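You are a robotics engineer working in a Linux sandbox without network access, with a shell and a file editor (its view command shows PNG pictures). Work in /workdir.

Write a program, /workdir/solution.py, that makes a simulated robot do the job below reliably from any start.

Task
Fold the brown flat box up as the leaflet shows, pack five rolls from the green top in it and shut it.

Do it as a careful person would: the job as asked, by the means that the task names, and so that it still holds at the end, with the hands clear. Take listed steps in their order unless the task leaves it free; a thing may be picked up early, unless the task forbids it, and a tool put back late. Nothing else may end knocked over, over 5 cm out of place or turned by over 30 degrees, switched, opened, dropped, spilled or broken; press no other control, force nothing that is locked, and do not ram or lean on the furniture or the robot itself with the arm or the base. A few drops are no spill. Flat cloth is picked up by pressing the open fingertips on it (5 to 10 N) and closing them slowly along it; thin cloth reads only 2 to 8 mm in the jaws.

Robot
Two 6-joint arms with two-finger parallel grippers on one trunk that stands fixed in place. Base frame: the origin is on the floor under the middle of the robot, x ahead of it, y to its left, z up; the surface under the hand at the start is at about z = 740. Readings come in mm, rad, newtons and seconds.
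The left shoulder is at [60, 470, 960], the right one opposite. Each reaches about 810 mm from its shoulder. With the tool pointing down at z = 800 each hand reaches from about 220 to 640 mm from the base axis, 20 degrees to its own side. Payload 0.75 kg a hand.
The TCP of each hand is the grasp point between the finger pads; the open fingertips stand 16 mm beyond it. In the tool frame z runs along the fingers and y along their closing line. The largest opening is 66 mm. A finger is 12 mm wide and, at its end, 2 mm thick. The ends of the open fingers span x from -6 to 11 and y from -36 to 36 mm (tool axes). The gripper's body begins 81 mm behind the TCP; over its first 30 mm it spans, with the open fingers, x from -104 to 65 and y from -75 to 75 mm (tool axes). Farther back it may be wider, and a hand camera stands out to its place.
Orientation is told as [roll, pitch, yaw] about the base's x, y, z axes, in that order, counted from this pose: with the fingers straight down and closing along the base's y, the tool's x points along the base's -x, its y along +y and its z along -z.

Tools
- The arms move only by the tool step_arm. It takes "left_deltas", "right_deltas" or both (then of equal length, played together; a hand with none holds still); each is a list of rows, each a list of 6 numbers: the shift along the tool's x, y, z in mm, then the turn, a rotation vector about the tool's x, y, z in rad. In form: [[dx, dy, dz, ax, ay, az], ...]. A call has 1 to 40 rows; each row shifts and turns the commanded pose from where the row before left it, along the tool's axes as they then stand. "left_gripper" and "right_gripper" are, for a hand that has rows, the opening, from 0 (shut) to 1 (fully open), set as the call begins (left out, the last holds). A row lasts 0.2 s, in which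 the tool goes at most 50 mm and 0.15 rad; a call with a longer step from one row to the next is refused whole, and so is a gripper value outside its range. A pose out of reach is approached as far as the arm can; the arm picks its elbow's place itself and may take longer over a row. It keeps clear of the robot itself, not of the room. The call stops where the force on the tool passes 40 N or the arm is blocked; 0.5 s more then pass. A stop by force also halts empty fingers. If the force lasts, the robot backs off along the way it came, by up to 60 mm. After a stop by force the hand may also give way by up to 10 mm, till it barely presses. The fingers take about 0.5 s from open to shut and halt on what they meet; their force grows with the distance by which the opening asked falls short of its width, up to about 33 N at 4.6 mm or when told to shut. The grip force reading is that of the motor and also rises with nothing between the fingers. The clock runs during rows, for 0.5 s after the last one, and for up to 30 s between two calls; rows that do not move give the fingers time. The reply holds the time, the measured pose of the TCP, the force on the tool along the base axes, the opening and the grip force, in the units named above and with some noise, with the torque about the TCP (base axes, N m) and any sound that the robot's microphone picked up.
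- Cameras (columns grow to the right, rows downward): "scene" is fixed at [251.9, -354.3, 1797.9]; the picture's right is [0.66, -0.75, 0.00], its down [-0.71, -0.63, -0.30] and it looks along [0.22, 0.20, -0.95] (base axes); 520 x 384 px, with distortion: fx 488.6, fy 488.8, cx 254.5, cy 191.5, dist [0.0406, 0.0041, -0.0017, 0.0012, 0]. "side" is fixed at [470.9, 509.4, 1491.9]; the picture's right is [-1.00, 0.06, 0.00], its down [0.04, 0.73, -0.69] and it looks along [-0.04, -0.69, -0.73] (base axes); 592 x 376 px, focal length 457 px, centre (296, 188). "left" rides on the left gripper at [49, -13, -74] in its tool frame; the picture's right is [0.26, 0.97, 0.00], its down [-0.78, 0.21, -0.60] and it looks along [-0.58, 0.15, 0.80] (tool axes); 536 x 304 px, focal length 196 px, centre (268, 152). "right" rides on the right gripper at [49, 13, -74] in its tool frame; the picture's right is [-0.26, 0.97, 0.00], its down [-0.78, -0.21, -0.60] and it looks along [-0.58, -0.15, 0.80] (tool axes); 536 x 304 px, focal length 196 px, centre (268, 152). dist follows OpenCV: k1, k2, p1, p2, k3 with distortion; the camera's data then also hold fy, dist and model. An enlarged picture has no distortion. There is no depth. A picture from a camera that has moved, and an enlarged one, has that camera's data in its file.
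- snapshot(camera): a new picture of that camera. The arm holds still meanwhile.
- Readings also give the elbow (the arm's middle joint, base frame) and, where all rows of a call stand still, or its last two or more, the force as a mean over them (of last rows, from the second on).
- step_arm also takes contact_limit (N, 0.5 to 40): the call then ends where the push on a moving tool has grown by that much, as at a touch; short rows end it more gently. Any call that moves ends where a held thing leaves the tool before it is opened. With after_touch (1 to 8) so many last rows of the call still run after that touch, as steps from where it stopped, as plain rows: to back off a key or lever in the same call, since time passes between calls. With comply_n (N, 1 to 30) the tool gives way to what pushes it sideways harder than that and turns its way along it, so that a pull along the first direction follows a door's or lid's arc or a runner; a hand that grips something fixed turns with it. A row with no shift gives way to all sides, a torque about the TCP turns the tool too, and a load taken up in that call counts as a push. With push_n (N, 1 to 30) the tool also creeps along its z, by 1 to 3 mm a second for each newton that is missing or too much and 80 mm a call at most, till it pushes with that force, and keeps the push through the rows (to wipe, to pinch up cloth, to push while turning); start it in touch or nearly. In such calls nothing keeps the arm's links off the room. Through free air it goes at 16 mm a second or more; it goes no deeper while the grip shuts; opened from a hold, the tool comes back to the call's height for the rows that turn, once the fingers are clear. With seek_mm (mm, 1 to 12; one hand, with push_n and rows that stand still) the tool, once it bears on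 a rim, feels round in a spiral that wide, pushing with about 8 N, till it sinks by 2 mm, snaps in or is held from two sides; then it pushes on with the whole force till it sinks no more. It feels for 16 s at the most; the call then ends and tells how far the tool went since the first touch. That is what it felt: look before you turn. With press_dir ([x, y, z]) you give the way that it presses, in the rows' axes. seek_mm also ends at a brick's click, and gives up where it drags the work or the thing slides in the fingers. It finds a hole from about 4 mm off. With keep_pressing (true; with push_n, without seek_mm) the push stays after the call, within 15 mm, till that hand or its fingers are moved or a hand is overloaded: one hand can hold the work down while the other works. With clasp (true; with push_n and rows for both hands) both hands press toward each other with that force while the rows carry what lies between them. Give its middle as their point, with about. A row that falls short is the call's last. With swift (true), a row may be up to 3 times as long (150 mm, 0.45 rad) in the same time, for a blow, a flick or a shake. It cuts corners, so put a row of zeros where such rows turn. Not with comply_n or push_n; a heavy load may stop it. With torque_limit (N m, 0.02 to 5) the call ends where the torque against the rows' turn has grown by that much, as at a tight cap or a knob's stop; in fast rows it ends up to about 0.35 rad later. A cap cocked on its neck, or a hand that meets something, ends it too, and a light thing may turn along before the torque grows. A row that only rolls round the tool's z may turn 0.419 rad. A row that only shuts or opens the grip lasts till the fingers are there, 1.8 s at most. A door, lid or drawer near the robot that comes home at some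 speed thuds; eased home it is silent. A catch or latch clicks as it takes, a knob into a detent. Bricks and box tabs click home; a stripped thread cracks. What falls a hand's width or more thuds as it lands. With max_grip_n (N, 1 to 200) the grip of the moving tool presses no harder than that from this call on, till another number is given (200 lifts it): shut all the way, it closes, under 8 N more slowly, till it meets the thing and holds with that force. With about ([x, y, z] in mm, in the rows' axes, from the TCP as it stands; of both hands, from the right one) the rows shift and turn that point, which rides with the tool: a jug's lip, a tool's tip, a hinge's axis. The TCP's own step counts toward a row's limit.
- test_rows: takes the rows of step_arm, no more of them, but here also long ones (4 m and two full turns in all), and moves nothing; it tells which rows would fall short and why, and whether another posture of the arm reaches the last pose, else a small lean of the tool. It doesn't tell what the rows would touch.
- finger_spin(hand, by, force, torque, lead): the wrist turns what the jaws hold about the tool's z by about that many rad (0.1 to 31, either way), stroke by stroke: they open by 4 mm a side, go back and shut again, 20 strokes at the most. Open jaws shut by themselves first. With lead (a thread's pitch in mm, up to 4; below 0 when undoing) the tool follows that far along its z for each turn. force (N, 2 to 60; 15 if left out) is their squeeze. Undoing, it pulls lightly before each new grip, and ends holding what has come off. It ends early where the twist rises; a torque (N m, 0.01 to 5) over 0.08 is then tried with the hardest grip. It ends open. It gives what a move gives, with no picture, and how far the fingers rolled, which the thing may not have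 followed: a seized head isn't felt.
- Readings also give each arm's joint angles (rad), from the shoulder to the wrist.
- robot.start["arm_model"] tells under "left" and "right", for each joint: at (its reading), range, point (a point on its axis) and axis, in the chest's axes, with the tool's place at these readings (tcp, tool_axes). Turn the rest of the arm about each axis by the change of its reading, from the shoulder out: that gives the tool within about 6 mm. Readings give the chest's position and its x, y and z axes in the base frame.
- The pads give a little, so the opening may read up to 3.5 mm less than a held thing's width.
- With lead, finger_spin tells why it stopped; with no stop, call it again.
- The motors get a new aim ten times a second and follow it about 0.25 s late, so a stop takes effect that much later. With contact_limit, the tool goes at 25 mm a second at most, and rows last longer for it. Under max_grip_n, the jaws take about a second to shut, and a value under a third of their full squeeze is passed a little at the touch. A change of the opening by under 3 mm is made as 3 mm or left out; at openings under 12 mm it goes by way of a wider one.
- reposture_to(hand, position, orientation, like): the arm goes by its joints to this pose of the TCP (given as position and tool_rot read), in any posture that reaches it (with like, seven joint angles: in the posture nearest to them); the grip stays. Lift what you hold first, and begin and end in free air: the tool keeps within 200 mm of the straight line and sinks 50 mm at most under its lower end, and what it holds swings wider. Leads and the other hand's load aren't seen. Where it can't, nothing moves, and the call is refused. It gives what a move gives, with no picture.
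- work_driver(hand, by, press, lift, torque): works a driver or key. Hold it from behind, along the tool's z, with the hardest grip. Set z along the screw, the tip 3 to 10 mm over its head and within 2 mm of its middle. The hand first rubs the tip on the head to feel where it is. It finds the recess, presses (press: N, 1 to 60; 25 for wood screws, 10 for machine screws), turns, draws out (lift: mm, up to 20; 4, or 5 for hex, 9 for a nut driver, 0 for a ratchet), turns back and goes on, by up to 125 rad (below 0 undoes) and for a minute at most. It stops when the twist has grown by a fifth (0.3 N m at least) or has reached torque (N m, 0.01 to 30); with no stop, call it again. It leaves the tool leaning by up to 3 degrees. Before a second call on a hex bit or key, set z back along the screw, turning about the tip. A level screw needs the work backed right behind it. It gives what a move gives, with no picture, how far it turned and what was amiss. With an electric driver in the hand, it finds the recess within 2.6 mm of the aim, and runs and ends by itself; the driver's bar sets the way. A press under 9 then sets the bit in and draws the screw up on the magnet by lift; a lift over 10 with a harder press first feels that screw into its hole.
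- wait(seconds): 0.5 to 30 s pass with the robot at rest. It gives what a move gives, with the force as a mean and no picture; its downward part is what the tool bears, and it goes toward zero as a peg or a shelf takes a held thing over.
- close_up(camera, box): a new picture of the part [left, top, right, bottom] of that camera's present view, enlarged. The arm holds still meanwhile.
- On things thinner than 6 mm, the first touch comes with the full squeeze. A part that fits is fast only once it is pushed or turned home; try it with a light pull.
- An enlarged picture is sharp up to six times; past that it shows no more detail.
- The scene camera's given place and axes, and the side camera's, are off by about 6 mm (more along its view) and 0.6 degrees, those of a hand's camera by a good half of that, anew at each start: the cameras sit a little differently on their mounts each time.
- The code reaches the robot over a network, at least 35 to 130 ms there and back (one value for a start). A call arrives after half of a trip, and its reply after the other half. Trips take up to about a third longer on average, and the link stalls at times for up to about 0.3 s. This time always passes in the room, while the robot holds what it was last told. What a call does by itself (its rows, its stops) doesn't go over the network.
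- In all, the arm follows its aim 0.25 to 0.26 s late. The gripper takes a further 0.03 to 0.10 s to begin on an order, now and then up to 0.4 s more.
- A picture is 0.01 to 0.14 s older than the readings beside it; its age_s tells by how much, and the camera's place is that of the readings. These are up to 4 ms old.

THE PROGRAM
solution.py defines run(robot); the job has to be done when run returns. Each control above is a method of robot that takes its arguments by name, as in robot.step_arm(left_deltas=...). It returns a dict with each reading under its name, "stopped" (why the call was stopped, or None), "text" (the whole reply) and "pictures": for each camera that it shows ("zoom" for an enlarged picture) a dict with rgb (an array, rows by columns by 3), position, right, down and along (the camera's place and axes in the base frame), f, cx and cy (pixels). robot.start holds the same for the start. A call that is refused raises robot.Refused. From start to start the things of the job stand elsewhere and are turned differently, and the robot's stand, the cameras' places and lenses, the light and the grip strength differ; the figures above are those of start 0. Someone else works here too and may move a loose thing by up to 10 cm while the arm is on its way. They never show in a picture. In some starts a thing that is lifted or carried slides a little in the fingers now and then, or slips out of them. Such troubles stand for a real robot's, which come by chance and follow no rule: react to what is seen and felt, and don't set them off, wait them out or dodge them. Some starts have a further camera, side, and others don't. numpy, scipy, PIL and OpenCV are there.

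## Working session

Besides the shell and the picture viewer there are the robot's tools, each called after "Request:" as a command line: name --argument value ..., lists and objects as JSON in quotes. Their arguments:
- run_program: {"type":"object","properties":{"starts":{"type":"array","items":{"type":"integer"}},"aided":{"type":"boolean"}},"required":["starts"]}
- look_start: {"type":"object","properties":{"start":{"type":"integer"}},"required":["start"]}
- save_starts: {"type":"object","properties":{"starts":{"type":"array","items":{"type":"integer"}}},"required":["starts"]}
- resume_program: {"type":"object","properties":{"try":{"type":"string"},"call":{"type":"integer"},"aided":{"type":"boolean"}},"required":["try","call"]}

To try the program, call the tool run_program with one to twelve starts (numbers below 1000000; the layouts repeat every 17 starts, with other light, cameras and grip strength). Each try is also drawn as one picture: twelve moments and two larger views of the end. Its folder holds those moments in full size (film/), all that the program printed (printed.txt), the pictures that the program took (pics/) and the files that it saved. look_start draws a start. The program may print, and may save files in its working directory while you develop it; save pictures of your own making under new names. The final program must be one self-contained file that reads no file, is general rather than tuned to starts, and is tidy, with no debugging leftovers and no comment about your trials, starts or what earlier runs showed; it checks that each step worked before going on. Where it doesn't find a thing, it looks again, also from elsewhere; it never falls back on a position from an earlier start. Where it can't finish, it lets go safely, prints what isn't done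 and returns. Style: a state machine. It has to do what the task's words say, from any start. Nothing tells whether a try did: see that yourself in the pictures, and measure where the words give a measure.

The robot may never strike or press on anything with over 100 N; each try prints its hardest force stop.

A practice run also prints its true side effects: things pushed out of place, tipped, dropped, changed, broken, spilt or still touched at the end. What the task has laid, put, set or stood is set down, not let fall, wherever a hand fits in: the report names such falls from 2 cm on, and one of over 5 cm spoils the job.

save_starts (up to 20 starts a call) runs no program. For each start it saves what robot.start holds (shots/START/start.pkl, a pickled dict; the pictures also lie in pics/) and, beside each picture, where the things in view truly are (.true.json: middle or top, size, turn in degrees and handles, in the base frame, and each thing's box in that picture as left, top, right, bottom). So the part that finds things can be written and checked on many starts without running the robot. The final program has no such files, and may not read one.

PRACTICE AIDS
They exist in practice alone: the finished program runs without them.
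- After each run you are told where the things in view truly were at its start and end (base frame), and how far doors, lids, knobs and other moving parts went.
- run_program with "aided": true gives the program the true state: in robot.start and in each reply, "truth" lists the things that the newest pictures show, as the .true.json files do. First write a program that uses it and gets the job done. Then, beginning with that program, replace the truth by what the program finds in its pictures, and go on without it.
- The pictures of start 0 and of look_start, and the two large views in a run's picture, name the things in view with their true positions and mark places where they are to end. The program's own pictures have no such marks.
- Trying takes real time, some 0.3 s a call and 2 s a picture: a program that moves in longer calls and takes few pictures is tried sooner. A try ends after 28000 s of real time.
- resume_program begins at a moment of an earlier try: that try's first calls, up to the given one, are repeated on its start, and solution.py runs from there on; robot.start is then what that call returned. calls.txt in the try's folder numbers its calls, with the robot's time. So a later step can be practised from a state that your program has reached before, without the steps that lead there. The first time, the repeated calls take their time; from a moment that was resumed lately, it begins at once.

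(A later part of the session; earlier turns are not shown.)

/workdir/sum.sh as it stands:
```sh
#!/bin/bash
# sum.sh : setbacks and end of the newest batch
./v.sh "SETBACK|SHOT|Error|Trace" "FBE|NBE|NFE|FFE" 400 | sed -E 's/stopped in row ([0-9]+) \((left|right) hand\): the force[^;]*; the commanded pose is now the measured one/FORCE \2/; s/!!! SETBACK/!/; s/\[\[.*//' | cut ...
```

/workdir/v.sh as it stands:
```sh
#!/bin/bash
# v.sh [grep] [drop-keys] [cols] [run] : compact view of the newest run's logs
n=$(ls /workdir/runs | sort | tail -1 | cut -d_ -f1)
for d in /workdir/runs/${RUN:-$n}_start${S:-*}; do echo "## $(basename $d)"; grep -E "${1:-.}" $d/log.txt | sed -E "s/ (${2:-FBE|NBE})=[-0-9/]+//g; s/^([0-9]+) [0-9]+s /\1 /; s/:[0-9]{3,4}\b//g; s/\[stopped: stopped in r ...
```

Request:
run_program --starts '[448,449,450,451,452,453,454,455,456,457,458,459]' --aided true

```text
start 448: the program ran to its end; ended at 1405 s after 875 calls; force stops 0; side effects: none; picture: runs/173_start448/film.png
truly, at the start (base frame, mm): brown flat box middle [450.0, -174.0, 741.0], turned 171.0 degrees; roll middle [397.0, 75.0, 750.0], turned -90.0 degrees; brown flat box inside top [449.0, -176.0, 743.0], turned 171.0 degrees; roll middle [609.0, 75.0, 750.0], turned 110.0 degrees; roll middle [544.0, 189.0, 750.0], turned 81.0 degrees; roll middle [440.0, 222.0, 750.0], turned -47.0 degrees; roll middle [495.0, 76.0, 750.0], turned 17.0 degrees; brown flat box right side middle [318.0, -153.0, 741.0], turned to 0.0 degrees (shut 90.0, open 0.0); brown flat box right back ear middle [301.0, -259.0, 741.0], turned to 0.0 degrees (shut 90.0, open 0.0); brown flat box back wall middle [432.0, -281.0, 741.0], turned to -0.0 degrees (shut 90.0, open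 0.0); brown flat box right front ear middle [335.0, -47.0, 741.0], turned to -0.0 degrees (shut 90.0, open 0.0); brown flat box front wall middle [467.0, -67.0, 741.0], turned to -0.0 degrees (shut 90.0, open 0.0); brown flat box wall top middle [472.0, -38.0, 741.0], turned to -0.0 degrees (shut 90.0, open 0.0); brown flat box right lid wing middle [294.0, -367.0, 741.0], turned to 0.0 degrees (shut 90.0, open 0.0); brown flat box lid middle [416.0, -383.0, 741.0], turned to -0.0 degrees (shut 90.0, open 0.0); brown flat box inner wall middle [476.0, -9.0, 741.0], turned to -0.0 degrees (shut 90.0, open 0.0)
truly, at the end (base frame, mm): brown flat box middle [395.0, 43.0, 741.0], turned -180.0 degrees; roll middle [444.0, 82.0, 753.0], turned -39.0 degrees; brown flat box inside top [395.0, 41.0, 743.0], turned -180.0 degrees; roll middle [347.0, -2.0, 753.0], turned 58.0 degrees; roll middle [395.0, 39.0, 753.0], turned -54.0 degrees; roll middle [444.0, -3.0, 753.0], turned -106.0 degrees; roll middle [348.0, 76.0, 753.0], turned 16.0 degrees; hinge pin middle [438.0, 622.0, 759.0], turned -90.0 degrees; hinge pin middle [476.0, 622.0, 759.0], turned -90.0 degrees; hinge pin middle [514.0, 622.0, 759.0], turned -90.0 degrees; pin rest middle [495.0, 625.0, 750.0], turned -90.0 degrees; brown flat box wall top middle [395.0, 121.0, 795.0], turned to 86.5 degrees (shut 90.0, open 0.0); brown flat box right front ear middle [318.0, 121.0, 768.0], turned to 89.6 degrees (shut 90.0, open 0.0); brown flat box front wall middle [395.0, 125.0, 768.0], turned to 89.5 degrees (shut 90.0, open 0.0); hinge pin middle [552.0, 622.0, 759.0], turned -90.0 degrees; brown flat box inner wall middle [395.0, 118.0, 769.0], turned to 92.7 degrees (shut 90.0, open 0.0)
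truly, parts that move: brown flat box right side turns from 90 (shut) to 0 (open) degrees: 0 at the start, 0 to 138.5 on the way, 89.7 at the end; brown flat box right back ear turns from 90 (shut) to 0 (open) degrees: 0 at the start, -8 to 170.2 on the way, 89.6 at the end; brown flat box back wall turns from 90 (shut) to 0 (open) degrees: -0 at the start, -0.4 to 90.5 on the way, 87.8 at the end; brown flat box right front ear turns from 90 (shut) to 0 (open) degrees: -0 at the start, -8 to 168.1 on the way, 89.6 at the end; brown flat box front wall turns from 90 (shut) to 0 (open) degrees: -0 at the start, -0.2 to 92 on the way, 89.5 at the end; brown flat box wall top turns from 90 (shut) to 0 (open) degrees: -0 at the start, -0.2 to 98.4 on the way, 86.5 at the end; brown flat box right lid wing turns from 90 (shut) to 0 (open) degrees: 0 at the start, 0 to 167.3 on the way, 93.7 at the end; brown flat box lid turns from 90 (shut) to 0 (open) degrees: -0 at the start, -1.5 to 94.7 on the way, 94.7 at the end

start 449: the program ran to its end; ended at 1367 s after 875 calls; force stops 0; side effects: none; picture: runs/173_start449/film.png
truly, at the start (base frame, mm): brown flat box middle [447.0, -117.0, 741.0], turned 138.0 degrees; roll middle [539.0, 266.0, 750.0], turned 88.0 degrees; brown flat box inside top [446.0, -119.0, 743.0], turned 138.0 degrees; roll middle [321.0, 251.0, 750.0], turned -20.0 degrees; roll middle [431.0, 160.0, 750.0], turned -4.0 degrees; roll middle [559.0, 164.0, 750.0], turned 111.0 degrees; roll middle [328.0, 173.0, 750.0], turned -90.0 degrees; brown flat box right back ear middle [276.0, -108.0, 741.0], turned to 0.0 degrees (shut 90.0, open 0.0); brown flat box right side middle [349.0, -28.0, 741.0], turned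 to 0.0 degrees (shut 90.0, open 0.0); brown flat box right lid wing middle [212.0, -194.0, 741.0], turned to 0.0 degrees (shut 90.0, open 0.0); brown flat box right front ear middle [421.0, 52.0, 741.0], turned to -0.0 degrees (shut 90.0, open 0.0); brown flat box back wall middle [374.0, -198.0, 741.0], turned to -0.0 degrees (shut 90.0, open 0.0); brown flat box lid middle [305.0, -274.0, 741.0], turned to -0.0 degrees (shut 90.0, open 0.0); brown flat box front wall middle [520.0, -37.0, 741.0], turned to -0.0 degrees (shut 90.0, open 0.0); brown flat box wall top middle [540.0, -15.0, 741.0], turned to -0.0 degrees (shut 90.0, open 0.0); brown flat box inner wall middle [560.0, 7.0, 741.0], turned to -0.0 degrees (shut 90.0, open 0.0)
truly, at the end (base frame, mm): brown flat box middle [406.0, 27.0, 741.0], turned -179.0 degrees; roll middle [456.0, -16.0, 753.0], turned 165.0 degrees; brown flat box inside top [406.0, 25.0, 743.0], turned -179.0 degrees; roll middle [456.0, 67.0, 753.0], turned -52.0 degrees; roll middle [360.0, -21.0, 753.0], turned -137.0 degrees; roll middle [356.0, 65.0, 753.0], turned -68.0 degrees; brown flat box wall top middle [405.0, 106.0, 795.0], turned to 87.0 degrees (shut 90.0, open 0.0); brown flat box right front ear middle [328.0, 104.0, 768.0], turned to 89.6 degrees (shut 90.0, open 0.0); brown flat box front wall middle [405.0, 109.0, 768.0], turned to 89.5 degrees (shut 90.0, open 0.0); brown flat box inner wall middle [405.0, 102.0, 769.0], turned to 92.2 degrees (shut 90.0, open 0.0); brown flat box lid flap middle [405.0, 97.0, 766.0], turned to 85.2 degrees (shut 90.0, open 0.0); brown flat box left front ear middle [482.0, 107.0, 768.0], turned to 89.6 degrees (shut 90.0, open 0.0)
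truly, parts that move: brown flat box right back ear turns from 90 (shut) to 0 (open) degrees: 0 at the start, -1.9 to 166.4 on the way, 89.5 at the end; brown flat box right side turns from 90 (shut) to 0 (open) degrees: 0 at the start, 0 to 135.4 on the way, 89.7 at the end; brown flat box right lid wing turns from 90 (shut) to 0 (open) degrees: 0 at the start, 0 to 169.1 on the way, 95.2 at the end; brown flat box right front ear turns from 90 (shut) to 0 (open) degrees: -0 at the start, -1.9 to 165.4 on the way, 89.6 at the end; brown flat box back wall turns from 90 (shut) to 0 (open) degrees: -0 at the start, -0.8 to 90.5 on the way, 87.9 at the end; brown flat box lid turns from 90 (shut) to 0 (open) degrees: -0 at the start, -1.5 to 94.6 on the way, 94.6 at the end; brown flat box front wall turns from 90 (shut) to 0 (open) degrees: -0 at the start, -0.2 to 91.5 on the way, 89.5 at the end; brown flat box wall top turns from 90 (shut) to 0 (open) degrees: -0 at the start, -0 to 98.2 on the way, 87 at the end

start 450: the program ran to its end; ended at 1397 s after 883 calls; force stops 0; side effects: none; picture: runs/173_start450/film.png
truly, at the start (base frame, mm): brown flat box middle [388.0, -252.0, 741.0], turned -178.0 degrees; roll middle [541.0, 22.0, 750.0], turned 78.0 degrees; brown flat box inside top [388.0, -254.0, 743.0], turned -178.0 degrees; roll middle [358.0, 151.0, 750.0], turned -65.0 degrees; roll middle [452.0, 35.0, 750.0], turned -12.0 degrees; roll middle [493.0, 164.0, 750.0], turned 92.0 degrees; roll middle [309.0, 36.0, 750.0], turned -82.0 degrees; brown flat box front wall middle [384.0, -144.0, 741.0], turned to -0.0 degrees (shut 90.0, open 0.0); brown flat box wall top middle [383.0, -114.0, 741.0], turned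 to -0.0 degrees (shut 90.0, open 0.0); brown flat box inner wall middle [382.0, -85.0, 741.0], turned to -0.0 degrees (shut 90.0, open 0.0); brown flat box right front ear middle [251.0, -149.0, 741.0], turned to -0.0 degrees (shut 90.0, open 0.0); brown flat box right side middle [255.0, -257.0, 741.0], turned to 0.0 degrees (shut 90.0, open 0.0); brown flat box left front ear middle [517.0, -140.0, 741.0], turned to -0.0 degrees (shut 90.0, open 0.0); brown flat box left side middle [521.0, -247.0, 741.0], turned to 0.0 degrees (shut 90.0, open 0.0); brown flat box back wall middle [392.0, -360.0, 741.0], turned to -0.0 degrees (shut 90.0, open 0.0); brown flat box right back ear middle [259.0, -364.0, 741.0], turned to 0.0 degrees (shut 90.0, open 0.0)
truly, at the end (base frame, mm): brown flat box middle [401.0, 63.0, 741.0], turned -179.0 degrees; roll middle [449.0, 101.0, 753.0], turned 41.0 degrees; brown flat box inside top [401.0, 61.0, 743.0], turned -179.0 degrees; roll middle [449.0, 19.0, 753.0], turned -109.0 degrees; roll middle [354.0, 17.0, 753.0], turned -110.0 degrees; roll middle [399.0, 58.0, 753.0], turned 30.0 degrees; roll middle [352.0, 97.0, 753.0], turned 34.0 degrees; hinge pin middle [388.0, 572.0, 759.0], turned -90.0 degrees; hinge pin middle [426.0, 572.0, 759.0], turned -90.0 degrees; hinge pin middle [464.0, 572.0, 759.0], turned -90.0 degrees; pin rest middle [445.0, 575.0, 750.0], turned -90.0 degrees; hinge pin middle [502.0, 572.0, 759.0], turned -90.0 degrees; brown flat box wall top middle [399.0, 141.0, 795.0], turned to 89.2 degrees (shut 90.0, open 0.0); brown flat box right front ear middle [322.0, 140.0, 768.0], turned to 89.6 degrees (shut 90.0, open 0.0); brown flat box front wall middle [399.0, 145.0, 768.0], turned to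 89.5 degrees (shut 90.0, open 0.0); brown flat box inner wall middle [399.0, 138.0, 769.0], turned to 90.0 degrees (shut 90.0, open 0.0)
truly, parts that move: brown flat box front wall turns from 90 (shut) to 0 (open) degrees: -0 at the start, -0.5 to 90.6 on the way, 89.5 at the end; brown flat box wall top turns from 90 (shut) to 0 (open) degrees: -0 at the start, -0.1 to 98.5 on the way, 89.2 at the end; brown flat box inner wall turns from 90 (shut) to 0 (open) degrees: -0 at the start, -1.3 to 109 on the way, 90 at the end; brown flat box right front ear turns from 90 (shut) to 0 (open) degrees: -0 at the start, -5.9 to 167.6 on the way, 89.6 at the end; brown flat box right side turns from 90 (shut) to 0 (open) degrees: 0 at the start, 0 to 137.5 on the way, 89.5 at the end; brown flat box left front ear turns from 90 (shut) to 0 (open) degrees: -0 at the start, -7.8 to 171.1 on the way, 89.6 at the end; brown flat box left side turns from 90 (shut) to 0 (open) degrees: 0 at the start, 0 to 138.3 on the way, 89.5 at the end; brown flat box back wall turns from 90 (shut) to 0 (open) degrees: -0 at the start, -0.7 to 90.5 on the way, 89.4 at the end

start 451: the program ran to its end; ended at 1415 s after 912 calls; force stops 0; side effects: none; picture: runs/173_start451/film.png
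truly, at the start (base frame, mm): brown flat box middle [457.0, -232.0, 741.0], turned 165.0 degrees; roll middle [394.0, 25.0, 750.0], turned 20.0 degrees; brown flat box inside top [457.0, -233.0, 743.0], turned 165.0 degrees; roll middle [327.0, 132.0, 750.0], turned 78.0 degrees; roll middle [534.0, 42.0, 750.0], turned 75.0 degrees; roll middle [297.0, -58.0, 750.0], turned -117.0 degrees; roll middle [289.0, 32.0, 750.0], turned -45.0 degrees; brown flat box right side middle [329.0, -197.0, 741.0], turned to 0.0 degrees (shut 90.0, open 0.0); brown flat box right front ear middle [357.0, -93.0, 741.0], turned to -0.0 degrees (shut 90.0, open 0.0); brown flat box right back ear middle [300.0, -300.0, 741.0], turned to 0.0 degrees (shut 90.0, open 0.0); brown flat box front wall middle [486.0, -127.0, 741.0], turned to -0.0 degrees (shut 90.0, open 0.0); brown flat box wall top middle [493.0, -98.0, 741.0], turned to -0.0 degrees (shut 90.0, open 0.0); brown flat box inner wall middle [501.0, -70.0, 741.0], turned to -0.0 degrees (shut 90.0, open 0.0); brown flat box back wall middle [428.0, -336.0, 741.0], turned to -0.0 degrees (shut 90.0, open 0.0); brown flat box right lid wing middle [282.0, -406.0, 741.0], turned to 0.0 degrees (shut 90.0, open 0.0); brown flat box left side middle [585.0, -267.0, 741.0], turned to 0.0 degrees (shut 90.0, open 0.0)
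truly, at the end (base frame, mm): brown flat box middle [390.0, 65.0, 741.0], turned -179.0 degrees; roll middle [440.0, 22.0, 753.0], turned 39.0 degrees; brown flat box inside top [390.0, 64.0, 743.0], turned -179.0 degrees; roll middle [343.0, 103.0, 753.0], turned 29.0 degrees; roll middle [440.0, 103.0, 753.0], turned -73.0 degrees; roll middle [340.0, 21.0, 753.0], turned -9.0 degrees; roll middle [390.0, 63.0, 753.0], turned -57.0 degrees; hinge pin middle [339.0, 572.0, 759.0], turned -90.0 degrees; hinge pin middle [377.0, 572.0, 759.0], turned -90.0 degrees; hinge pin middle [415.0, 572.0, 759.0], turned -90.0 degrees; pin rest middle [395.0, 575.0, 750.0], turned -90.0 degrees; hinge pin middle [453.0, 572.0, 759.0], turned -90.0 degrees; brown flat box wall top middle [389.0, 144.0, 795.0], turned to 89.6 degrees (shut 90.0, open 0.0); brown flat box right front ear middle [311.0, 142.0, 768.0], turned to 89.6 degrees (shut 90.0, open 0.0); brown flat box front wall middle [389.0, 147.0, 768.0], turned to 89.5 degrees (shut 90.0, open 0.0); brown flat box inner wall middle [389.0, 140.0, 769.0], turned to 89.6 degrees (shut 90.0, open 0.0)
truly, parts that move: brown flat box right side turns from 90 (shut) to 0 (open) degrees: 0 at the start, 0 to 139.3 on the way, 89.5 at the end; brown flat box right front ear turns from 90 (shut) to 0 (open) degrees: -0 at the start, -10.1 to 166.2 on the way, 89.6 at the end; brown flat box right back ear turns from 90 (shut) to 0 (open) degrees: 0 at the start, -10 to 170.4 on the way, 89.7 at the end; brown flat box front wall turns from 90 (shut) to 0 (open) degrees: -0 at the start, -0.4 to 90.6 on the way, 89.5 at the end; brown flat box wall top turns from 90 (shut) to 0 (open) degrees: -0 at the start, -0.2 to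 98.3 on the way, 89.6 at the end; brown flat box inner wall turns from 90 (shut) to 0 (open) degrees: -0 at the start, -1.3 to 109.2 on the way, 89.6 at the end; brown flat box back wall turns from 90 (shut) to 0 (open) degrees: -0 at the start, -0.4 to 90.5 on the way, 90.1 at the end; brown flat box right lid wing turns from 90 (shut) to 0 (open) degrees: 0 at the start, 0 to 165.5 on the way, 89 at the end

start 452: the program ran to its end; ended at 1405 s after 877 calls; force stops 1, the hardest at 40 N; side effects: none; picture: runs/173_start452/film.png
truly, at the start (base frame, mm): brown flat box middle [447.0, -235.0, 741.0], turned -156.0 degrees; roll middle [456.0, 54.0, 750.0], turned -2.0 degrees; brown flat box inside top [448.0, -237.0, 743.0], turned -156.0 degrees; roll middle [445.0, 167.0, 750.0], turned 25.0 degrees; roll middle [316.0, 29.0, 750.0], turned -114.0 degrees; roll middle [349.0, 172.0, 750.0], turned -4.0 degrees; roll middle [530.0, 149.0, 750.0], turned 77.0 degrees; brown flat box right side middle [325.0, -289.0, 741.0], turned to 0.0 degrees (shut 90.0, open 0.0); brown flat box right front ear middle [282.0, -190.0, 741.0], turned to -0.0 degrees (shut 90.0, open 0.0); brown flat box front wall middle [404.0, -136.0, 741.0], turned to -0.0 degrees (shut 90.0, open 0.0); brown flat box inner wall middle [380.0, -82.0, 741.0], turned to -0.0 degrees (shut 90.0, open 0.0); brown flat box wall top middle [392.0, -109.0, 741.0], turned to -0.0 degrees (shut 90.0, open 0.0); brown flat box right back ear middle [368.0, -387.0, 741.0], turned to 0.0 degrees (shut 90.0, open 0.0); brown flat box back wall middle [490.0, -334.0, 741.0], turned to -0.0 degrees (shut 90.0, open 0.0); brown flat box left side middle [569.0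, -182.0, 741.0], turned to 0.0 degrees (shut 90.0, open 0.0); brown flat box left front ear middle [526.0, -83.0, 741.0], turned to -0.0 degrees (shut 90.0, open 0.0)
truly, at the end (base frame, mm): brown flat box middle [404.0, 28.0, 741.0], turned -179.0 degrees; roll middle [406.0, 25.0, 753.0], turned 61.0 degrees; brown flat box inside top [404.0, 27.0, 743.0], turned -179.0 degrees; roll middle [357.0, -16.0, 753.0], turned 52.0 degrees; roll middle [453.0, 66.0, 753.0], turned -47.0 degrees; roll middle [356.0, 68.0, 753.0], turned -140.0 degrees; roll middle [452.0, -16.0, 753.0], turned -60.0 degrees; hinge pin middle [389.0, 622.0, 759.0], turned -90.0 degrees; hinge pin middle [427.0, 622.0, 759.0], turned -90.0 degrees; hinge pin middle [465.0, 622.0, 759.0], turned -90.0 degrees; pin rest middle [445.0, 625.0, 750.0], turned -90.0 degrees; hinge pin middle [503.0, 622.0, 759.0], turned -90.0 degrees; brown flat box wall top middle [402.0, 107.0, 795.0], turned to 88.3 degrees (shut 90.0, open 0.0); brown flat box right front ear middle [325.0, 106.0, 768.0], turned to 89.6 degrees (shut 90.0, open 0.0); brown flat box front wall middle [402.0, 110.0, 768.0], turned to 89.5 degrees (shut 90.0, open 0.0); brown flat box inner wall middle [402.0, 103.0, 769.0], turned to 90.9 degrees (shut 90.0, open 0.0)
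truly, parts that move: brown flat box right side turns from 90 (shut) to 0 (open) degrees: 0 at the start, 0 to 140.5 on the way, 89.7 at the end; brown flat box right front ear turns from 90 (shut) to 0 (open) degrees: -0 at the start, -12.2 to 168.2 on the way, 89.6 at the end; brown flat box front wall turns from 90 (shut) to 0 (open) degrees: -0 at the start, -0.2 to 90.5 on the way, 89.5 at the end; brown flat box inner wall turns from 90 (shut) to 0 (open) degrees: -0 at the start, -1.6 to 110.6 on the way, 90.9 at the end; brown flat box wall top turns from 90 (shut) to 0 (open) degrees: -0 at the start, -0.2 to 98.2 on the way, 88.3 at the end; brown flat box right back ear turns from 90 (shut) to 0 (open) degrees: 0 at the start, -12.1 to 169.4 on the way, 89.5 at the end; brown flat box back wall turns from 90 (shut) to 0 (open) degrees: -0 at the start, -0.5 to 90.5 on the way, 87.8 at the end; brown flat box left side turns from 90 (shut) to 0 (open) degrees: 0 at the start, 0 to 138.7 on the way, 89.7 at the end

start 453: the program ran to its end; ended at 1459 s after 893 calls; force stops 1, the hardest at 40 N; side effects: none; picture: runs/173_start453/film.png
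truly, at the start (base frame, mm): brown flat box middle [411.0, -333.0, 741.0], turned -154.0 degrees; roll middle [450.0, 52.0, 750.0], turned 51.0 degrees; brown flat box inside top [411.0, -335.0, 743.0], turned -154.0 degrees; roll middle [335.0, 18.0, 750.0], turned -39.0 degrees; roll middle [332.0, -74.0, 750.0], turned -115.0 degrees; roll middle [564.0, -101.0, 750.0], turned 132.0 degrees; roll middle [453.0, -73.0, 750.0], turned 11.0 degrees; hinge pin middle [389.0, 472.0, 759.0], turned -90.0 degrees; hinge pin middle [427.0, 472.0, 759.0], turned -90.0 degrees; hinge pin middle [465.0, 472.0, 759.0], turned -90.0 degrees; pin rest middle [445.0, 475.0, 750.0], turned -90.0 degrees; hinge pin middle [503.0, 472.0, 759.0], turned -90.0 degrees; brown flat box back wall middle [457.0, -431.0, 741.0], turned to -0.0 degrees (shut 90.0, open 0.0); brown flat box right side middle [291.0, -390.0, 741.0], turned to 0.0 degrees (shut 90.0, open 0.0); brown flat box left side middle [531.0, -275.0, 741.0], turned to 0.0 degrees (shut 90.0, open 0.0); brown flat box front wall middle [364.0, -235.0, 741.0], turned to -0.0 degrees (shut 90.0, open 0.0)
truly, at the end (base frame, mm): brown flat box middle [402.0, 44.0, 741.0], turned -178.0 degrees; roll middle [354.0, 80.0, 753.0], turned 17.0 degrees; brown flat box inside top [402.0, 42.0, 743.0], turned -178.0 degrees; roll middle [451.0, 1.0, 753.0], turned -65.0 degrees; roll middle [451.0, 80.0, 753.0], turned -10.0 degrees; roll middle [356.0, -2.0, 753.0], turned -138.0 degrees; roll middle [402.0, 40.0, 753.0], turned -155.0 degrees; pin rest middle [445.0, 475.0, 750.0], turned -90.0 degrees; hinge pin middle [503.0, 472.0, 759.0], turned -90.0 degrees; brown flat box wall top middle [399.0, 123.0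, 795.0], turned to 87.7 degrees (shut 90.0, open 0.0); brown flat box right front ear middle [322.0, 120.0, 768.0], turned to 89.6 degrees (shut 90.0, open 0.0); brown flat box front wall middle [399.0, 126.0, 768.0], turned to 89.5 degrees (shut 90.0, open 0.0); brown flat box inner wall middle [400.0, 119.0, 769.0], turned to 91.5 degrees (shut 90.0, open 0.0); brown flat box lid flap middle [400.0, 114.0, 766.0], turned to 85.1 degrees (shut 90.0, open 0.0); brown flat box left front ear middle [477.0, 125.0, 768.0], turned to 89.6 degrees (shut 90.0, open 0.0); brown flat box right side middle [295.0, 41.0, 768.0], turned to 89.7 degrees (shut 90.0, open 0.0)
truly, parts that move: brown flat box back wall turns from 90 (shut) to 0 (open) degrees: -0 at the start, -0.6 to 90.5 on the way, 87.8 at the end; brown flat box right side turns from 90 (shut) to 0 (open) degrees: 0 at the start, 0 to 142.8 on the way, 89.7 at the end; brown flat box left side turns from 90 (shut) to 0 (open) degrees: 0 at the start, 0 to 140 on the way, 89.5 at the end; brown flat box front wall turns from 90 (shut) to 0 (open) degrees: -0 at the start, -0.2 to 90.6 on the way, 89.5 at the end; brown flat box right lid wing turns from 90 (shut) to 0 (open) degrees: 0 at the start, 0 to 167.2 on the way, 93.1 at the end; brown flat box right back ear turns from 90 (shut) to 0 (open) degrees: 0 at the start, -17.5 to 169.9 on the way, 89.5 at the end; brown flat box lid turns from 90 (shut) to 0 (open) degrees: 0 at the start, -0.8 to 94.7 on the way, 94.7 at the end; brown flat box right front ear turns from 90 (shut) to 0 (open) degrees: -0 at the start, -17.4 to 169 on the way, 89.6 at the end

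start 454: the program ran to its end; ended at 1495 s after 945 calls; force stops 1, the hardest at 40 N; side effects: none; picture: runs/173_start454/film.png
truly, at the start (base frame, mm): brown flat box middle [404.0, -220.0, 741.0], turned 168.0 degrees; roll middle [339.0, 84.0, 750.0], turned -14.0 degrees; brown flat box inside top [404.0, -221.0, 743.0], turned 168.0 degrees; roll middle [298.0, -11.0, 750.0], turned -103.0 degrees; roll middle [433.0, 36.0, 750.0], turned 9.0 degrees; roll middle [454.0, 170.0, 750.0], turned 45.0 degrees; roll middle [556.0, 2.0, 750.0], turned 101.0 degrees; brown flat box front wall middle [426.0, -113.0, 741.0], turned to -0.0 degrees (shut 90.0, open 0.0); brown flat box back wall middle [383.0, -326.0, 741.0], turned to -0.0 degrees (shut 90.0, open 0.0); brown flat box right side middle [274.0, -193.0, 741.0], turned to 0.0 degrees (shut 90.0, open 0.0); brown flat box wall top middle [432.0, -84.0, 741.0], turned to -0.0 degrees (shut 90.0, open 0.0); brown flat box left side middle [535.0, -246.0, 741.0], turned to 0.0 degrees (shut 90.0, open 0.0); brown flat box right front ear middle [296.0, -88.0, 741.0], turned to -0.0 degrees (shut 90.0, open 0.0); brown flat box inner wall middle [438.0, -55.0, 741.0], turned to -0.0 degrees (shut 90.0, open 0.0); brown flat box right back ear middle [253.0, -298.0, 741.0], turned to 0.0 degrees (shut 90.0, open 0.0); brown flat box left front ear middle [556.0, -141.0, 741.0], turned to -0.0 degrees (shut 90.0, open 0.0)
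truly, at the end (base frame, mm): brown flat box middle [395.0, 21.0, 741.0], turned 180.0 degrees; roll middle [393.0, 16.0, 753.0], turned 36.0 degrees; brown flat box inside top [395.0, 19.0, 743.0], turned 180.0 degrees; roll middle [346.0, -26.0, 753.0], turned -37.0 degrees; roll middle [442.0, 56.0, 753.0], turned 71.0 degrees; roll middle [344.0, 60.0, 753.0], turned -105.0 degrees; roll middle [441.0, -25.0, 753.0], turned -6.0 degrees; hinge pin middle [389.0, 572.0, 759.0], turned -90.0 degrees; hinge pin middle [427.0, 572.0, 759.0], turned -90.0 degrees; hinge pin middle [465.0, 572.0, 759.0], turned -90.0 degrees; pin rest middle [445.0, 575.0, 750.0], turned -90.0 degrees; hinge pin middle [503.0, 572.0, 759.0], turned -90.0 degrees; brown flat box wall top middle [395.0, 99.0, 795.0], turned to 87.5 degrees (shut 90.0, open 0.0); brown flat box right front ear middle [317.0, 99.0, 768.0], turned to 89.6 degrees (shut 90.0, open 0.0); brown flat box front wall middle [395.0, 102.0, 768.0], turned to 89.5 degrees (shut 90.0, open 0.0); brown flat box inner wall middle [395.0, 95.0, 769.0], turned to 91.7 degrees (shut 90.0, open 0.0)
truly, parts that move: brown flat box front wall turns from 90 (shut) to 0 (open) degrees: -0 at the start, -1.9 to 91.9 on the way, 89.5 at the end; brown flat box back wall turns from 90 (shut) to 0 (open) degrees: -0 at the start, -0.2 to 90.5 on the way, 88 at the end; brown flat box right side turns from 90 (shut) to 0 (open) degrees: 0 at the start, 0 to 142.1 on the way, 89.7 at the end; brown flat box wall top turns from 90 (shut) to 0 (open) degrees: -0 at the start, -0.1 to 98.5 on the way, 87.5 at the end; brown flat box left side turns from 90 (shut) to 0 (open) degrees: 0 at the start, 0 to 141.1 on the way, 89.7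 at the end; brown flat box right front ear turns from 90 (shut) to 0 (open) degrees: -0 at the start, -15.8 to 170.2 on the way, 89.6 at the end; brown flat box inner wall turns from 90 (shut) to 0 (open) degrees: -0 at the start, -1.1 to 110.4 on the way, 91.7 at the end; brown flat box right back ear turns from 90 (shut) to 0 (open) degrees: 0 at the start, -15.7 to 170.6 on the way, 89.6 at the end

start 455: the program ran to its end; ended at 1330 s after 838 calls; force stops 0; side effects: none; picture: runs/173_start455/film.png
truly, at the start (base frame, mm): brown flat box middle [479.0, -197.0, 741.0], turned 167.0 degrees; roll middle [503.0, 81.0, 750.0], turned 87.0 degrees; brown flat box inside top [478.0, -199.0, 743.0], turned 167.0 degrees; roll middle [321.0, 63.0, 750.0], turned -100.0 degrees; roll middle [521.0, 210.0, 750.0], turned 50.0 degrees; roll middle [374.0, 164.0, 750.0], turned -63.0 degrees; roll middle [406.0, 54.0, 750.0], turned 21.0 degrees; brown flat box right side middle [349.0, -168.0, 741.0], turned to 0.0 degrees (shut 90.0, open 0.0); brown flat box right front ear middle [372.0, -63.0, 741.0], turned to -0.0 degrees (shut 90.0, open 0.0); brown flat box right back ear middle [325.0, -273.0, 741.0], turned to 0.0 degrees (shut 90.0, open 0.0); brown flat box front wall middle [502.0, -92.0, 741.0], turned to -0.0 degrees (shut 90.0, open 0.0); brown flat box wall top middle [509.0, -63.0, 741.0], turned to -0.0 degrees (shut 90.0, open 0.0); brown flat box inner wall middle [515.0, -34.0, 741.0], turned to -0.0 degrees (shut 90.0, open 0.0); brown flat box back wall middle [455.0, -303.0, 741.0], turned to -0.0 degrees (shut 90.0, open 0.0); brown flat box right lid wing middle [312.0, -380.0, 741.0], turned to 0.0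 degrees (shut 90.0, open 0.0); brown flat box left side middle [609.0, -227.0, 741.0], turned to 0.0 degrees (shut 90.0, open 0.0)
truly, at the end (base frame, mm): brown flat box middle [402.0, 61.0, 741.0], turned -180.0 degrees; roll middle [402.0, 57.0, 753.0], turned -19.0 degrees; brown flat box inside top [402.0, 59.0, 743.0], turned -180.0 degrees; roll middle [457.0, 97.0, 753.0], turned 39.0 degrees; roll middle [355.0, 96.0, 753.0], turned -130.0 degrees; roll middle [357.0, 16.0, 753.0], turned -14.0 degrees; roll middle [452.0, 17.0, 753.0], turned -10.0 degrees; hinge pin middle [389.0, 622.0, 759.0], turned -90.0 degrees; hinge pin middle [427.0, 622.0, 759.0], turned -90.0 degrees; hinge pin middle [465.0, 622.0, 759.0], turned -90.0 degrees; pin rest middle [445.0, 625.0, 750.0], turned -90.0 degrees; hinge pin middle [503.0, 622.0, 759.0], turned -90.0 degrees; brown flat box wall top middle [402.0, 139.0, 795.0], turned to 88.5 degrees (shut 90.0, open 0.0); brown flat box right front ear middle [325.0, 139.0, 768.0], turned to 89.6 degrees (shut 90.0, open 0.0); brown flat box front wall middle [402.0, 142.0, 768.0], turned to 89.5 degrees (shut 90.0, open 0.0); brown flat box inner wall middle [402.0, 135.0, 769.0], turned to 90.7 degrees (shut 90.0, open 0.0)
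truly, parts that move: brown flat box right side turns from 90 (shut) to 0 (open) degrees: 0 at the start, 0 to 139.5 on the way, 89.7 at the end; brown flat box right front ear turns from 90 (shut) to 0 (open) degrees: -0 at the start, -8.9 to 168.5 on the way, 89.6 at the end; brown flat box right back ear turns from 90 (shut) to 0 (open) degrees: 0 at the start, -8.9 to 172 on the way, 89.5 at the end; brown flat box front wall turns from 90 (shut) to 0 (open) degrees: -0 at the start, -1.3 to 91 on the way, 89.5 at the end; brown flat box wall top turns from 90 (shut) to 0 (open) degrees: -0 at the start, -0.1 to 98.3 on the way, 88.5 at the end; brown flat box inner wall turns from 90 (shut) to 0 (open) degrees: -0 at the start, -1.3 to 109.4 on the way, 90.7 at the end; brown flat box back wall turns from 90 (shut) to 0 (open) degrees: -0 at the start, -0.3 to 90.5 on the way, 87.8 at the end; brown flat box right lid wing turns from 90 (shut) to 0 (open) degrees: 0 at the start, 0 to 166.6 on the way, 94 at the end

start 456: the program ran to its end; ended at 1391 s after 872 calls; force stops 0; side effects: none; picture: runs/173_start456/film.png
truly, at the start (base frame, mm): brown flat box middle [433.0, -153.0, 741.0], turned 178.0 degrees; roll middle [395.0, 122.0, 750.0], turned -10.0 degrees; brown flat box inside top [433.0, -155.0, 743.0], turned 178.0 degrees; roll middle [313.0, 135.0, 750.0], turned -79.0 degrees; roll middle [551.0, 141.0, 750.0], turned 119.0 degrees; roll middle [476.0, 226.0, 750.0], turned 94.0 degrees; roll middle [362.0, 245.0, 750.0], turned -70.0 degrees; brown flat box right side middle [300.0, -148.0, 741.0], turned to 0.0 degrees (shut 90.0, open 0.0); brown flat box right front ear middle [305.0, -41.0, 741.0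], turned to -0.0 degrees (shut 90.0, open 0.0); brown flat box front wall middle [437.0, -45.0, 741.0], turned to -0.0 degrees (shut 90.0, open 0.0); brown flat box right back ear middle [296.0, -255.0, 741.0], turned to 0.0 degrees (shut 90.0, open 0.0); brown flat box wall top middle [439.0, -15.0, 741.0], turned to -0.0 degrees (shut 90.0, open 0.0); brown flat box back wall middle [429.0, -262.0, 741.0], turned to -0.0 degrees (shut 90.0, open 0.0); brown flat box inner wall middle [440.0, 14.0, 741.0], turned to -0.0 degrees (shut 90.0, open 0.0); brown flat box left side middle [566.0, -159.0, 741.0], turned to 0.0 degrees (shut 90.0, open 0.0); brown flat box right lid wing middle [302.0, -363.0, 741.0], turned to 0.0 degrees (shut 90.0, open 0.0)
truly, at the end (base frame, mm): brown flat box middle [400.0, 52.0, 741.0], turned -179.0 degrees; roll middle [450.0, 89.0, 753.0], turned 65.0 degrees; brown flat box inside top [400.0, 50.0, 743.0], turned -179.0 degrees; roll middle [453.0, 5.0, 753.0], turned -111.0 degrees; roll middle [398.0, 47.0, 753.0], turned 36.0 degrees; roll middle [354.0, 5.0, 753.0], turned 38.0 degrees; roll middle [352.0, 89.0, 753.0], turned -120.0 degrees; hinge pin middle [427.0, 672.0, 759.0], turned -90.0 degrees; hinge pin middle [465.0, 672.0, 759.0], turned -90.0 degrees; brown flat box wall top middle [399.0, 130.0, 795.0], turned to 86.5 degrees (shut 90.0, open 0.0); brown flat box right front ear middle [322.0, 129.0, 768.0], turned to 89.6 degrees (shut 90.0, open 0.0); pin rest middle [445.0, 675.0, 750.0], turned -90.0 degrees; brown flat box front wall middle [399.0, 134.0, 768.0], turned to 89.5 degrees (shut 90.0, open 0.0); brown flat box inner wall middle [399.0, 126.0, 769.0], turned to 92.7 degrees (shut 90.0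, open 0.0); hinge pin middle [503.0, 672.0, 759.0], turned -90.0 degrees; brown flat box lid flap middle [400.0, 122.0, 767.0], turned to 85.7 degrees (shut 90.0, open 0.0)
truly, parts that move: brown flat box right side turns from 90 (shut) to 0 (open) degrees: 0 at the start, 0 to 138.1 on the way, 89.7 at the end; brown flat box right front ear turns from 90 (shut) to 0 (open) degrees: -0 at the start, -7.1 to 170.6 on the way, 89.6 at the end; brown flat box front wall turns from 90 (shut) to 0 (open) degrees: -0 at the start, -0.4 to 90.8 on the way, 89.5 at the end; brown flat box right back ear turns from 90 (shut) to 0 (open) degrees: 0 at the start, -7.1 to 172 on the way, 90.1 at the end; brown flat box wall top turns from 90 (shut) to 0 (open) degrees: -0 at the start, -0.1 to 98.5 on the way, 86.5 at the end; brown flat box back wall turns from 90 (shut) to 0 (open) degrees: -0 at the start, -1.1 to 90.5 on the way, 87.8 at the end; brown flat box inner wall turns from 90 (shut) to 0 (open) degrees: -0 at the start, -1.3 to 111.3 on the way, 92.7 at the end; brown flat box left side turns from 90 (shut) to 0 (open) degrees: 0 at the start, 0 to 145 on the way, 89.7 at the end

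start 457: the program ran to its end; ended at 1516 s after 922 calls; force stops 0; side effects: none; picture: runs/173_start457/film.png
truly, at the start (base frame, mm): brown flat box middle [447.0, -162.0, 741.0], turned 175.0 degrees; roll middle [390.0, 80.0, 750.0], turned 10.0 degrees; brown flat box inside top [447.0, -164.0, 743.0], turned 175.0 degrees; roll middle [491.0, 111.0, 750.0], turned 85.0 degrees; roll middle [490.0, 195.0, 750.0], turned 30.0 degrees; roll middle [272.0, 44.0, 750.0], turned -88.0 degrees; roll middle [274.0, 173.0, 750.0], turned -52.0 degrees; brown flat box right side middle [314.0, -151.0, 741.0], turned to 0.0 degrees (shut 90.0, open 0.0); brown flat box right front ear middle [323.0, -44.0, 741.0], turned to -0.0 degrees (shut 90.0, open 0.0); brown flat box right back ear middle [305.0, -259.0, 741.0], turned to 0.0 degrees (shut 90.0, open 0.0); brown flat box front wall middle [455.0, -54.0, 741.0], turned to -0.0 degrees (shut 90.0, open 0.0); brown flat box back wall middle [438.0, -270.0, 741.0], turned to -0.0 degrees (shut 90.0, open 0.0); brown flat box wall top middle [458.0, -24.0, 741.0], turned to -0.0 degrees (shut 90.0, open 0.0); brown flat box inner wall middle [460.0, 5.0, 741.0], turned to -0.0 degrees (shut 90.0, open 0.0); brown flat box right lid wing middle [307.0, -366.0, 741.0], turned to 0.0 degrees (shut 90.0, open 0.0); brown flat box lid middle [430.0, -373.0, 741.0], turned to 0.0 degrees (shut 90.0, open 0.0)
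truly, at the end (base frame, mm): brown flat box middle [396.0, 25.0, 741.0], turned -179.0 degrees; roll middle [350.0, -19.0, 753.0], turned 66.0 degrees; brown flat box inside top [396.0, 23.0, 743.0], turned -179.0 degrees; roll middle [347.0, 64.0, 753.0], turned -37.0 degrees; roll middle [443.0, 62.0, 753.0], turned -117.0 degrees; roll middle [446.0, -20.0, 753.0], turned -17.0 degrees; roll middle [395.0, 22.0, 753.0], turned 60.0 degrees; hinge pin middle [339.0, 622.0, 759.0], turned -90.0 degrees; hinge pin middle [377.0, 622.0, 759.0], turned -90.0 degrees; hinge pin middle [415.0, 622.0, 759.0], turned -90.0 degrees; pin rest middle [395.0, 625.0, 750.0], turned -90.0 degrees; hinge pin middle [453.0, 622.0, 759.0], turned -90.0 degrees; brown flat box wall top middle [394.0, 103.0, 795.0], turned to 86.9 degrees (shut 90.0, open 0.0); brown flat box right front ear middle [317.0, 102.0, 768.0], turned to 89.6 degrees (shut 90.0, open 0.0); brown flat box front wall middle [394.0, 106.0, 768.0], turned to 89.5 degrees (shut 90.0, open 0.0); brown flat box inner wall middle [394.0, 99.0, 769.0], turned to 92.3 degrees (shut 90.0, open 0.0)
truly, parts that move: brown flat box right side turns from 90 (shut) to 0 (open) degrees: 0 at the start, 0 to 142.1 on the way, 89.7 at the end; brown flat box right front ear turns from 90 (shut) to 0 (open) degrees: -0 at the start, -14.8 to 170.9 on the way, 89.6 at the end; brown flat box right back ear turns from 90 (shut) to 0 (open) degrees: 0 at the start, -15.1 to 168.8 on the way, 89.5 at the end; brown flat box front wall turns from 90 (shut) to 0 (open) degrees: -0 at the start, -0.8 to 90.6 on the way, 89.5 at the end; brown flat box back wall turns from 90 (shut) to 0 (open) degrees: -0 at the start, -0.3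 to 90.5 on the way, 87.8 at the end; brown flat box wall top turns from 90 (shut) to 0 (open) degrees: -0 at the start, -0.1 to 98.6 on the way, 86.9 at the end; brown flat box inner wall turns from 90 (shut) to 0 (open) degrees: -0 at the start, -1.2 to 111.5 on the way, 92.3 at the end; brown flat box right lid wing turns from 90 (shut) to 0 (open) degrees: 0 at the start, 0 to 166.9 on the way, 95.4 at the end

start 458: the program ran to its end; ended at 1497 s after 927 calls; force stops 0; side effects: none; picture: runs/173_start458/film.png
truly, at the start (base frame, mm): brown flat box middle [516.0, -298.0, 741.0], turned 171.0 degrees; roll middle [463.0, 67.0, 750.0], turned 26.0 degrees; brown flat box inside top [516.0, -299.0, 743.0], turned 171.0 degrees; roll middle [454.0, -17.0, 750.0], turned 19.0 degrees; roll middle [366.0, -48.0, 750.0], turned -107.0 degrees; roll middle [370.0, 103.0, 750.0], turned -11.0 degrees; roll middle [561.0, 12.0, 750.0], turned 140.0 degrees; brown flat box right side middle [385.0, -277.0, 741.0], turned to 0.0 degrees (shut 90.0, open 0.0); brown flat box back wall middle [499.0, -405.0, 741.0], turned to -0.0 degrees (shut 90.0, open 0.0); brown flat box right back ear middle [368.0, -383.0, 741.0], turned to 0.0 degrees (shut 90.0, open 0.0); brown flat box front wall middle [533.0, -191.0, 741.0], turned to -0.0 degrees (shut 90.0, open 0.0); brown flat box right front ear middle [402.0, -171.0, 741.0], turned to -0.0 degrees (shut 90.0, open 0.0); brown flat box wall top middle [538.0, -161.0, 741.0], turned to -0.0 degrees (shut 90.0, open 0.0); brown flat box lid middle [483.0, -506.0, 741.0], turned to 0.0 degrees (shut 90.0, open 0.0); brown flat box right lid wing middle [362.0, -490.0, 741.0], turned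 to 0.0 degrees (shut 90.0, open 0.0); brown flat box left side middle [648.0, -319.0, 741.0], turned to 0.0 degrees (shut 90.0, open 0.0)
truly, at the end (base frame, mm): brown flat box middle [397.0, 67.0, 741.0], turned -180.0 degrees; roll middle [349.0, 105.0, 753.0], turned -49.0 degrees; brown flat box inside top [397.0, 65.0, 743.0], turned -180.0 degrees; roll middle [349.0, 23.0, 753.0], turned -17.0 degrees; roll middle [445.0, 25.0, 753.0], turned 82.0 degrees; roll middle [447.0, 106.0, 753.0], turned -19.0 degrees; roll middle [394.0, 65.0, 753.0], turned -55.0 degrees; hinge pin middle [438.0, 572.0, 759.0], turned -90.0 degrees; hinge pin middle [476.0, 572.0, 759.0], turned -90.0 degrees; hinge pin middle [514.0, 572.0, 759.0], turned -90.0 degrees; pin rest middle [495.0, 575.0, 750.0], turned -90.0 degrees; brown flat box wall top middle [397.0, 146.0, 795.0], turned to 88.1 degrees (shut 90.0, open 0.0); brown flat box right front ear middle [320.0, 145.0, 768.0], turned to 89.6 degrees (shut 90.0, open 0.0); hinge pin middle [552.0, 572.0, 759.0], turned -90.0 degrees; brown flat box front wall middle [397.0, 149.0, 768.0], turned to 89.5 degrees (shut 90.0, open 0.0); brown flat box inner wall middle [397.0, 142.0, 769.0], turned to 91.1 degrees (shut 90.0, open 0.0)
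truly, parts that move: brown flat box right side turns from 90 (shut) to 0 (open) degrees: 0 at the start, 0 to 142.3 on the way, 89.7 at the end; brown flat box back wall turns from 90 (shut) to 0 (open) degrees: -0 at the start, -0.3 to 90.5 on the way, 87.8 at the end; brown flat box right back ear turns from 90 (shut) to 0 (open) degrees: 0 at the start, -16.2 to 167.8 on the way, 89.5 at the end; brown flat box front wall turns from 90 (shut) to 0 (open) degrees: -0 at the start, -0.2 to 92.9 on the way, 89.5 at the end; brown flat box right front ear turns from 90 (shut) to 0 (open) degrees: -0 at the start, -16.3 to 165.5 on the way, 89.6 at the end; brown flat box wall top turns from 90 (shut) to 0 (open) degrees: -0 at the start, -0.1 to 98.5 on the way, 88.1 at the end; brown flat box lid turns from 90 (shut) to 0 (open) degrees: 0 at the start, -0.5 to 94.7 on the way, 94.6 at the end; brown flat box right lid wing turns from 90 (shut) to 0 (open) degrees: 0 at the start, 0 to 166.7 on the way, 91.5 at the end

start 459: the program ran to its end; ended at 1374 s after 891 calls; force stops 2, the hardest at 42 N; side effects: none; picture: runs/173_start459/film.png
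truly, at the start (base frame, mm): brown flat box middle [449.0, -232.0, 741.0], turned -158.0 degrees; roll middle [477.0, 123.0, 750.0], turned 84.0 degrees; brown flat box inside top [450.0, -234.0, 743.0], turned -158.0 degrees; roll middle [327.0, 9.0, 750.0], turned -101.0 degrees; roll middle [566.0, 121.0, 750.0], turned 94.0 degrees; roll middle [440.0, 27.0, 750.0], turned 35.0 degrees; roll middle [355.0, 140.0, 750.0], turned -27.0 degrees; brown flat box right side middle [325.0, -282.0, 741.0], turned to 0.0 degrees (shut 90.0, open 0.0); brown flat box right front ear middle [285.0, -182.0, 741.0], turned to -0.0 degrees (shut 90.0, open 0.0); brown flat box front wall middle [409.0, -132.0, 741.0], turned to -0.0 degrees (shut 90.0, open 0.0); brown flat box wall top middle [398.0, -104.0, 741.0], turned to -0.0 degrees (shut 90.0, open 0.0); brown flat box inner wall middle [387.0, -77.0, 741.0], turned to -0.0 degrees (shut 90.0, open 0.0); brown flat box right back ear middle [365.0, -381.0, 741.0], turned to 0.0 degrees (shut 90.0, open 0.0); brown flat box back wall middle [489.0, -333.0, 741.0], turned to -0.0 degrees (shut 90.0, open 0.0); brown flat box left side middle [573.0, -183.0, 741.0], turned to 0.0 degrees (shut 90.0, open 0.0); brown flat box left front ear middle [532.0, -83.0, 741.0], turned to -0.0 degrees (shut 90.0, open 0.0)
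truly, at the end (base frame, mm): brown flat box middle [404.0, 62.0, 741.0], turned -179.0 degrees; roll middle [406.0, 59.0, 753.0], turned 43.0 degrees; brown flat box inside top [404.0, 60.0, 743.0], turned -179.0 degrees; roll middle [451.0, 98.0, 753.0], turned 40.0 degrees; roll middle [356.0, 19.0, 753.0], turned -4.0 degrees; roll middle [355.0, 99.0, 753.0], turned -134.0 degrees; pin rest middle [445.0, 575.0, 750.0], turned -90.0 degrees; brown flat box wall top middle [403.0, 140.0, 795.0], turned to 86.3 degrees (shut 90.0, open 0.0); brown flat box right front ear middle [326.0, 139.0, 768.0], turned to 89.6 degrees (shut 90.0, open 0.0); brown flat box front wall middle [403.0, 144.0, 768.0], turned to 89.5 degrees (shut 90.0, open 0.0); brown flat box inner wall middle [403.0, 136.0, 769.0], turned to 92.9 degrees (shut 90.0, open 0.0); brown flat box lid flap middle [403.0, 132.0, 766.0], turned to 86.6 degrees (shut 90.0, open 0.0); brown flat box left front ear middle [480.0, 141.0, 768.0], turned to 89.6 degrees (shut 90.0, open 0.0); brown flat box right side middle [297.0, 60.0, 768.0], turned to 89.6 degrees (shut 90.0, open 0.0); brown flat box right lid wing middle [301.0, 57.0, 771.0], turned to 88.1 degrees (shut 90.0, open 0.0); brown flat box lid middle [404.0, 56.0, 791.0], turned to 93.4 degrees (shut 90.0, open 0.0)
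truly, parts that move: brown flat box right side turns from 90 (shut) to 0 (open) degrees: 0 at the start, 0 to 141.6 on the way, 89.6 at the end; brown flat box right front ear turns from 90 (shut) to 0 (open) degrees: -0 at the start, -14.4 to 166.6 on the way, 89.6 at the end; brown flat box front wall turns from 90 (shut) to 0 (open) degrees: -0 at the start, -0.7 to 93.3 on the way, 89.5 at the end; brown flat box wall top turns from 90 (shut) to 0 (open) degrees: -0 at the start, -0.1 to 98 on the way, 86.3 at the end; brown flat box inner wall turns from 90 (shut) to 0 (open) degrees: -0 at the start, -1.4 to 110.1 on the way, 92.9 at the end; brown flat box right back ear turns from 90 (shut) to 0 (open) degrees: 0 at the start, -14.3 to 167.8 on the way, 89.5 at the end; brown flat box back wall turns from 90 (shut) to 0 (open) degrees: -0 at the start, -0.3 to 90.5 on the way, 89 at the end; brown flat box left side turns from 90 (shut) to 0 (open) degrees: 0 at the start, 0 to 138 on the way, 89.6 at the end
```

```bash
cd /workdir; ./sum.sh
```

```text
## 173_start448
! pack stopped in row 5 (left hand): the held thing left the tool; the commanded pose is now the measured one send <- move <- travel <- lift_over_wall <- carry <- pack
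SHOT end front=90 inner=93 rim=86 box 395 43 0 
## 173_start449
SHOT end front=90 inner=92 rim=87 tuck=85 box 406 27 1 
## 173_start450
SHOT end front=90 inner=90 rim=89 box 401 63 1 
## 173_start451
SHOT end front=90 inner=90 rim=90 box 390 65 1 
## 173_start452
SHOT end front=90 inner=91 rim=88 box 404 28 1 
## 173_start453
SHOT end front=90 inner=92 NS=90 rim=88 tuck=85 box 402 44 2 
## 173_start454
SHOT end front=90 inner=92 rim=88 box 395 21 0 
## 173_start455
SHOT end front=90 inner=91 rim=88 box 402 61 0 
## 173_start456
SHOT end front=90 inner=93 rim=86 tuck=86 box 400 52 1 
## 173_start457
! check the lid does not stay shut check
! check the lid does not stay shut check
SHOT end front=90 inner=92 rim=87 box 396 25 1 
## 173_start458
! clear the roll is not in the jaws carry <- shift_roll <- put_aside <- clear
SHOT end front=90 inner=91 rim=88 box 397 67 0 
## 173_start459
! pack stopped in row 8 (left hand): the held thing left the tool; the commanded pose is now the measured one send <- move <- travel <- lift_over_wall <- carry <- pack
SHOT end front=90 inner=93 NS=90 NW=88 rim=86 tuck=87 box 404 62 1 
```

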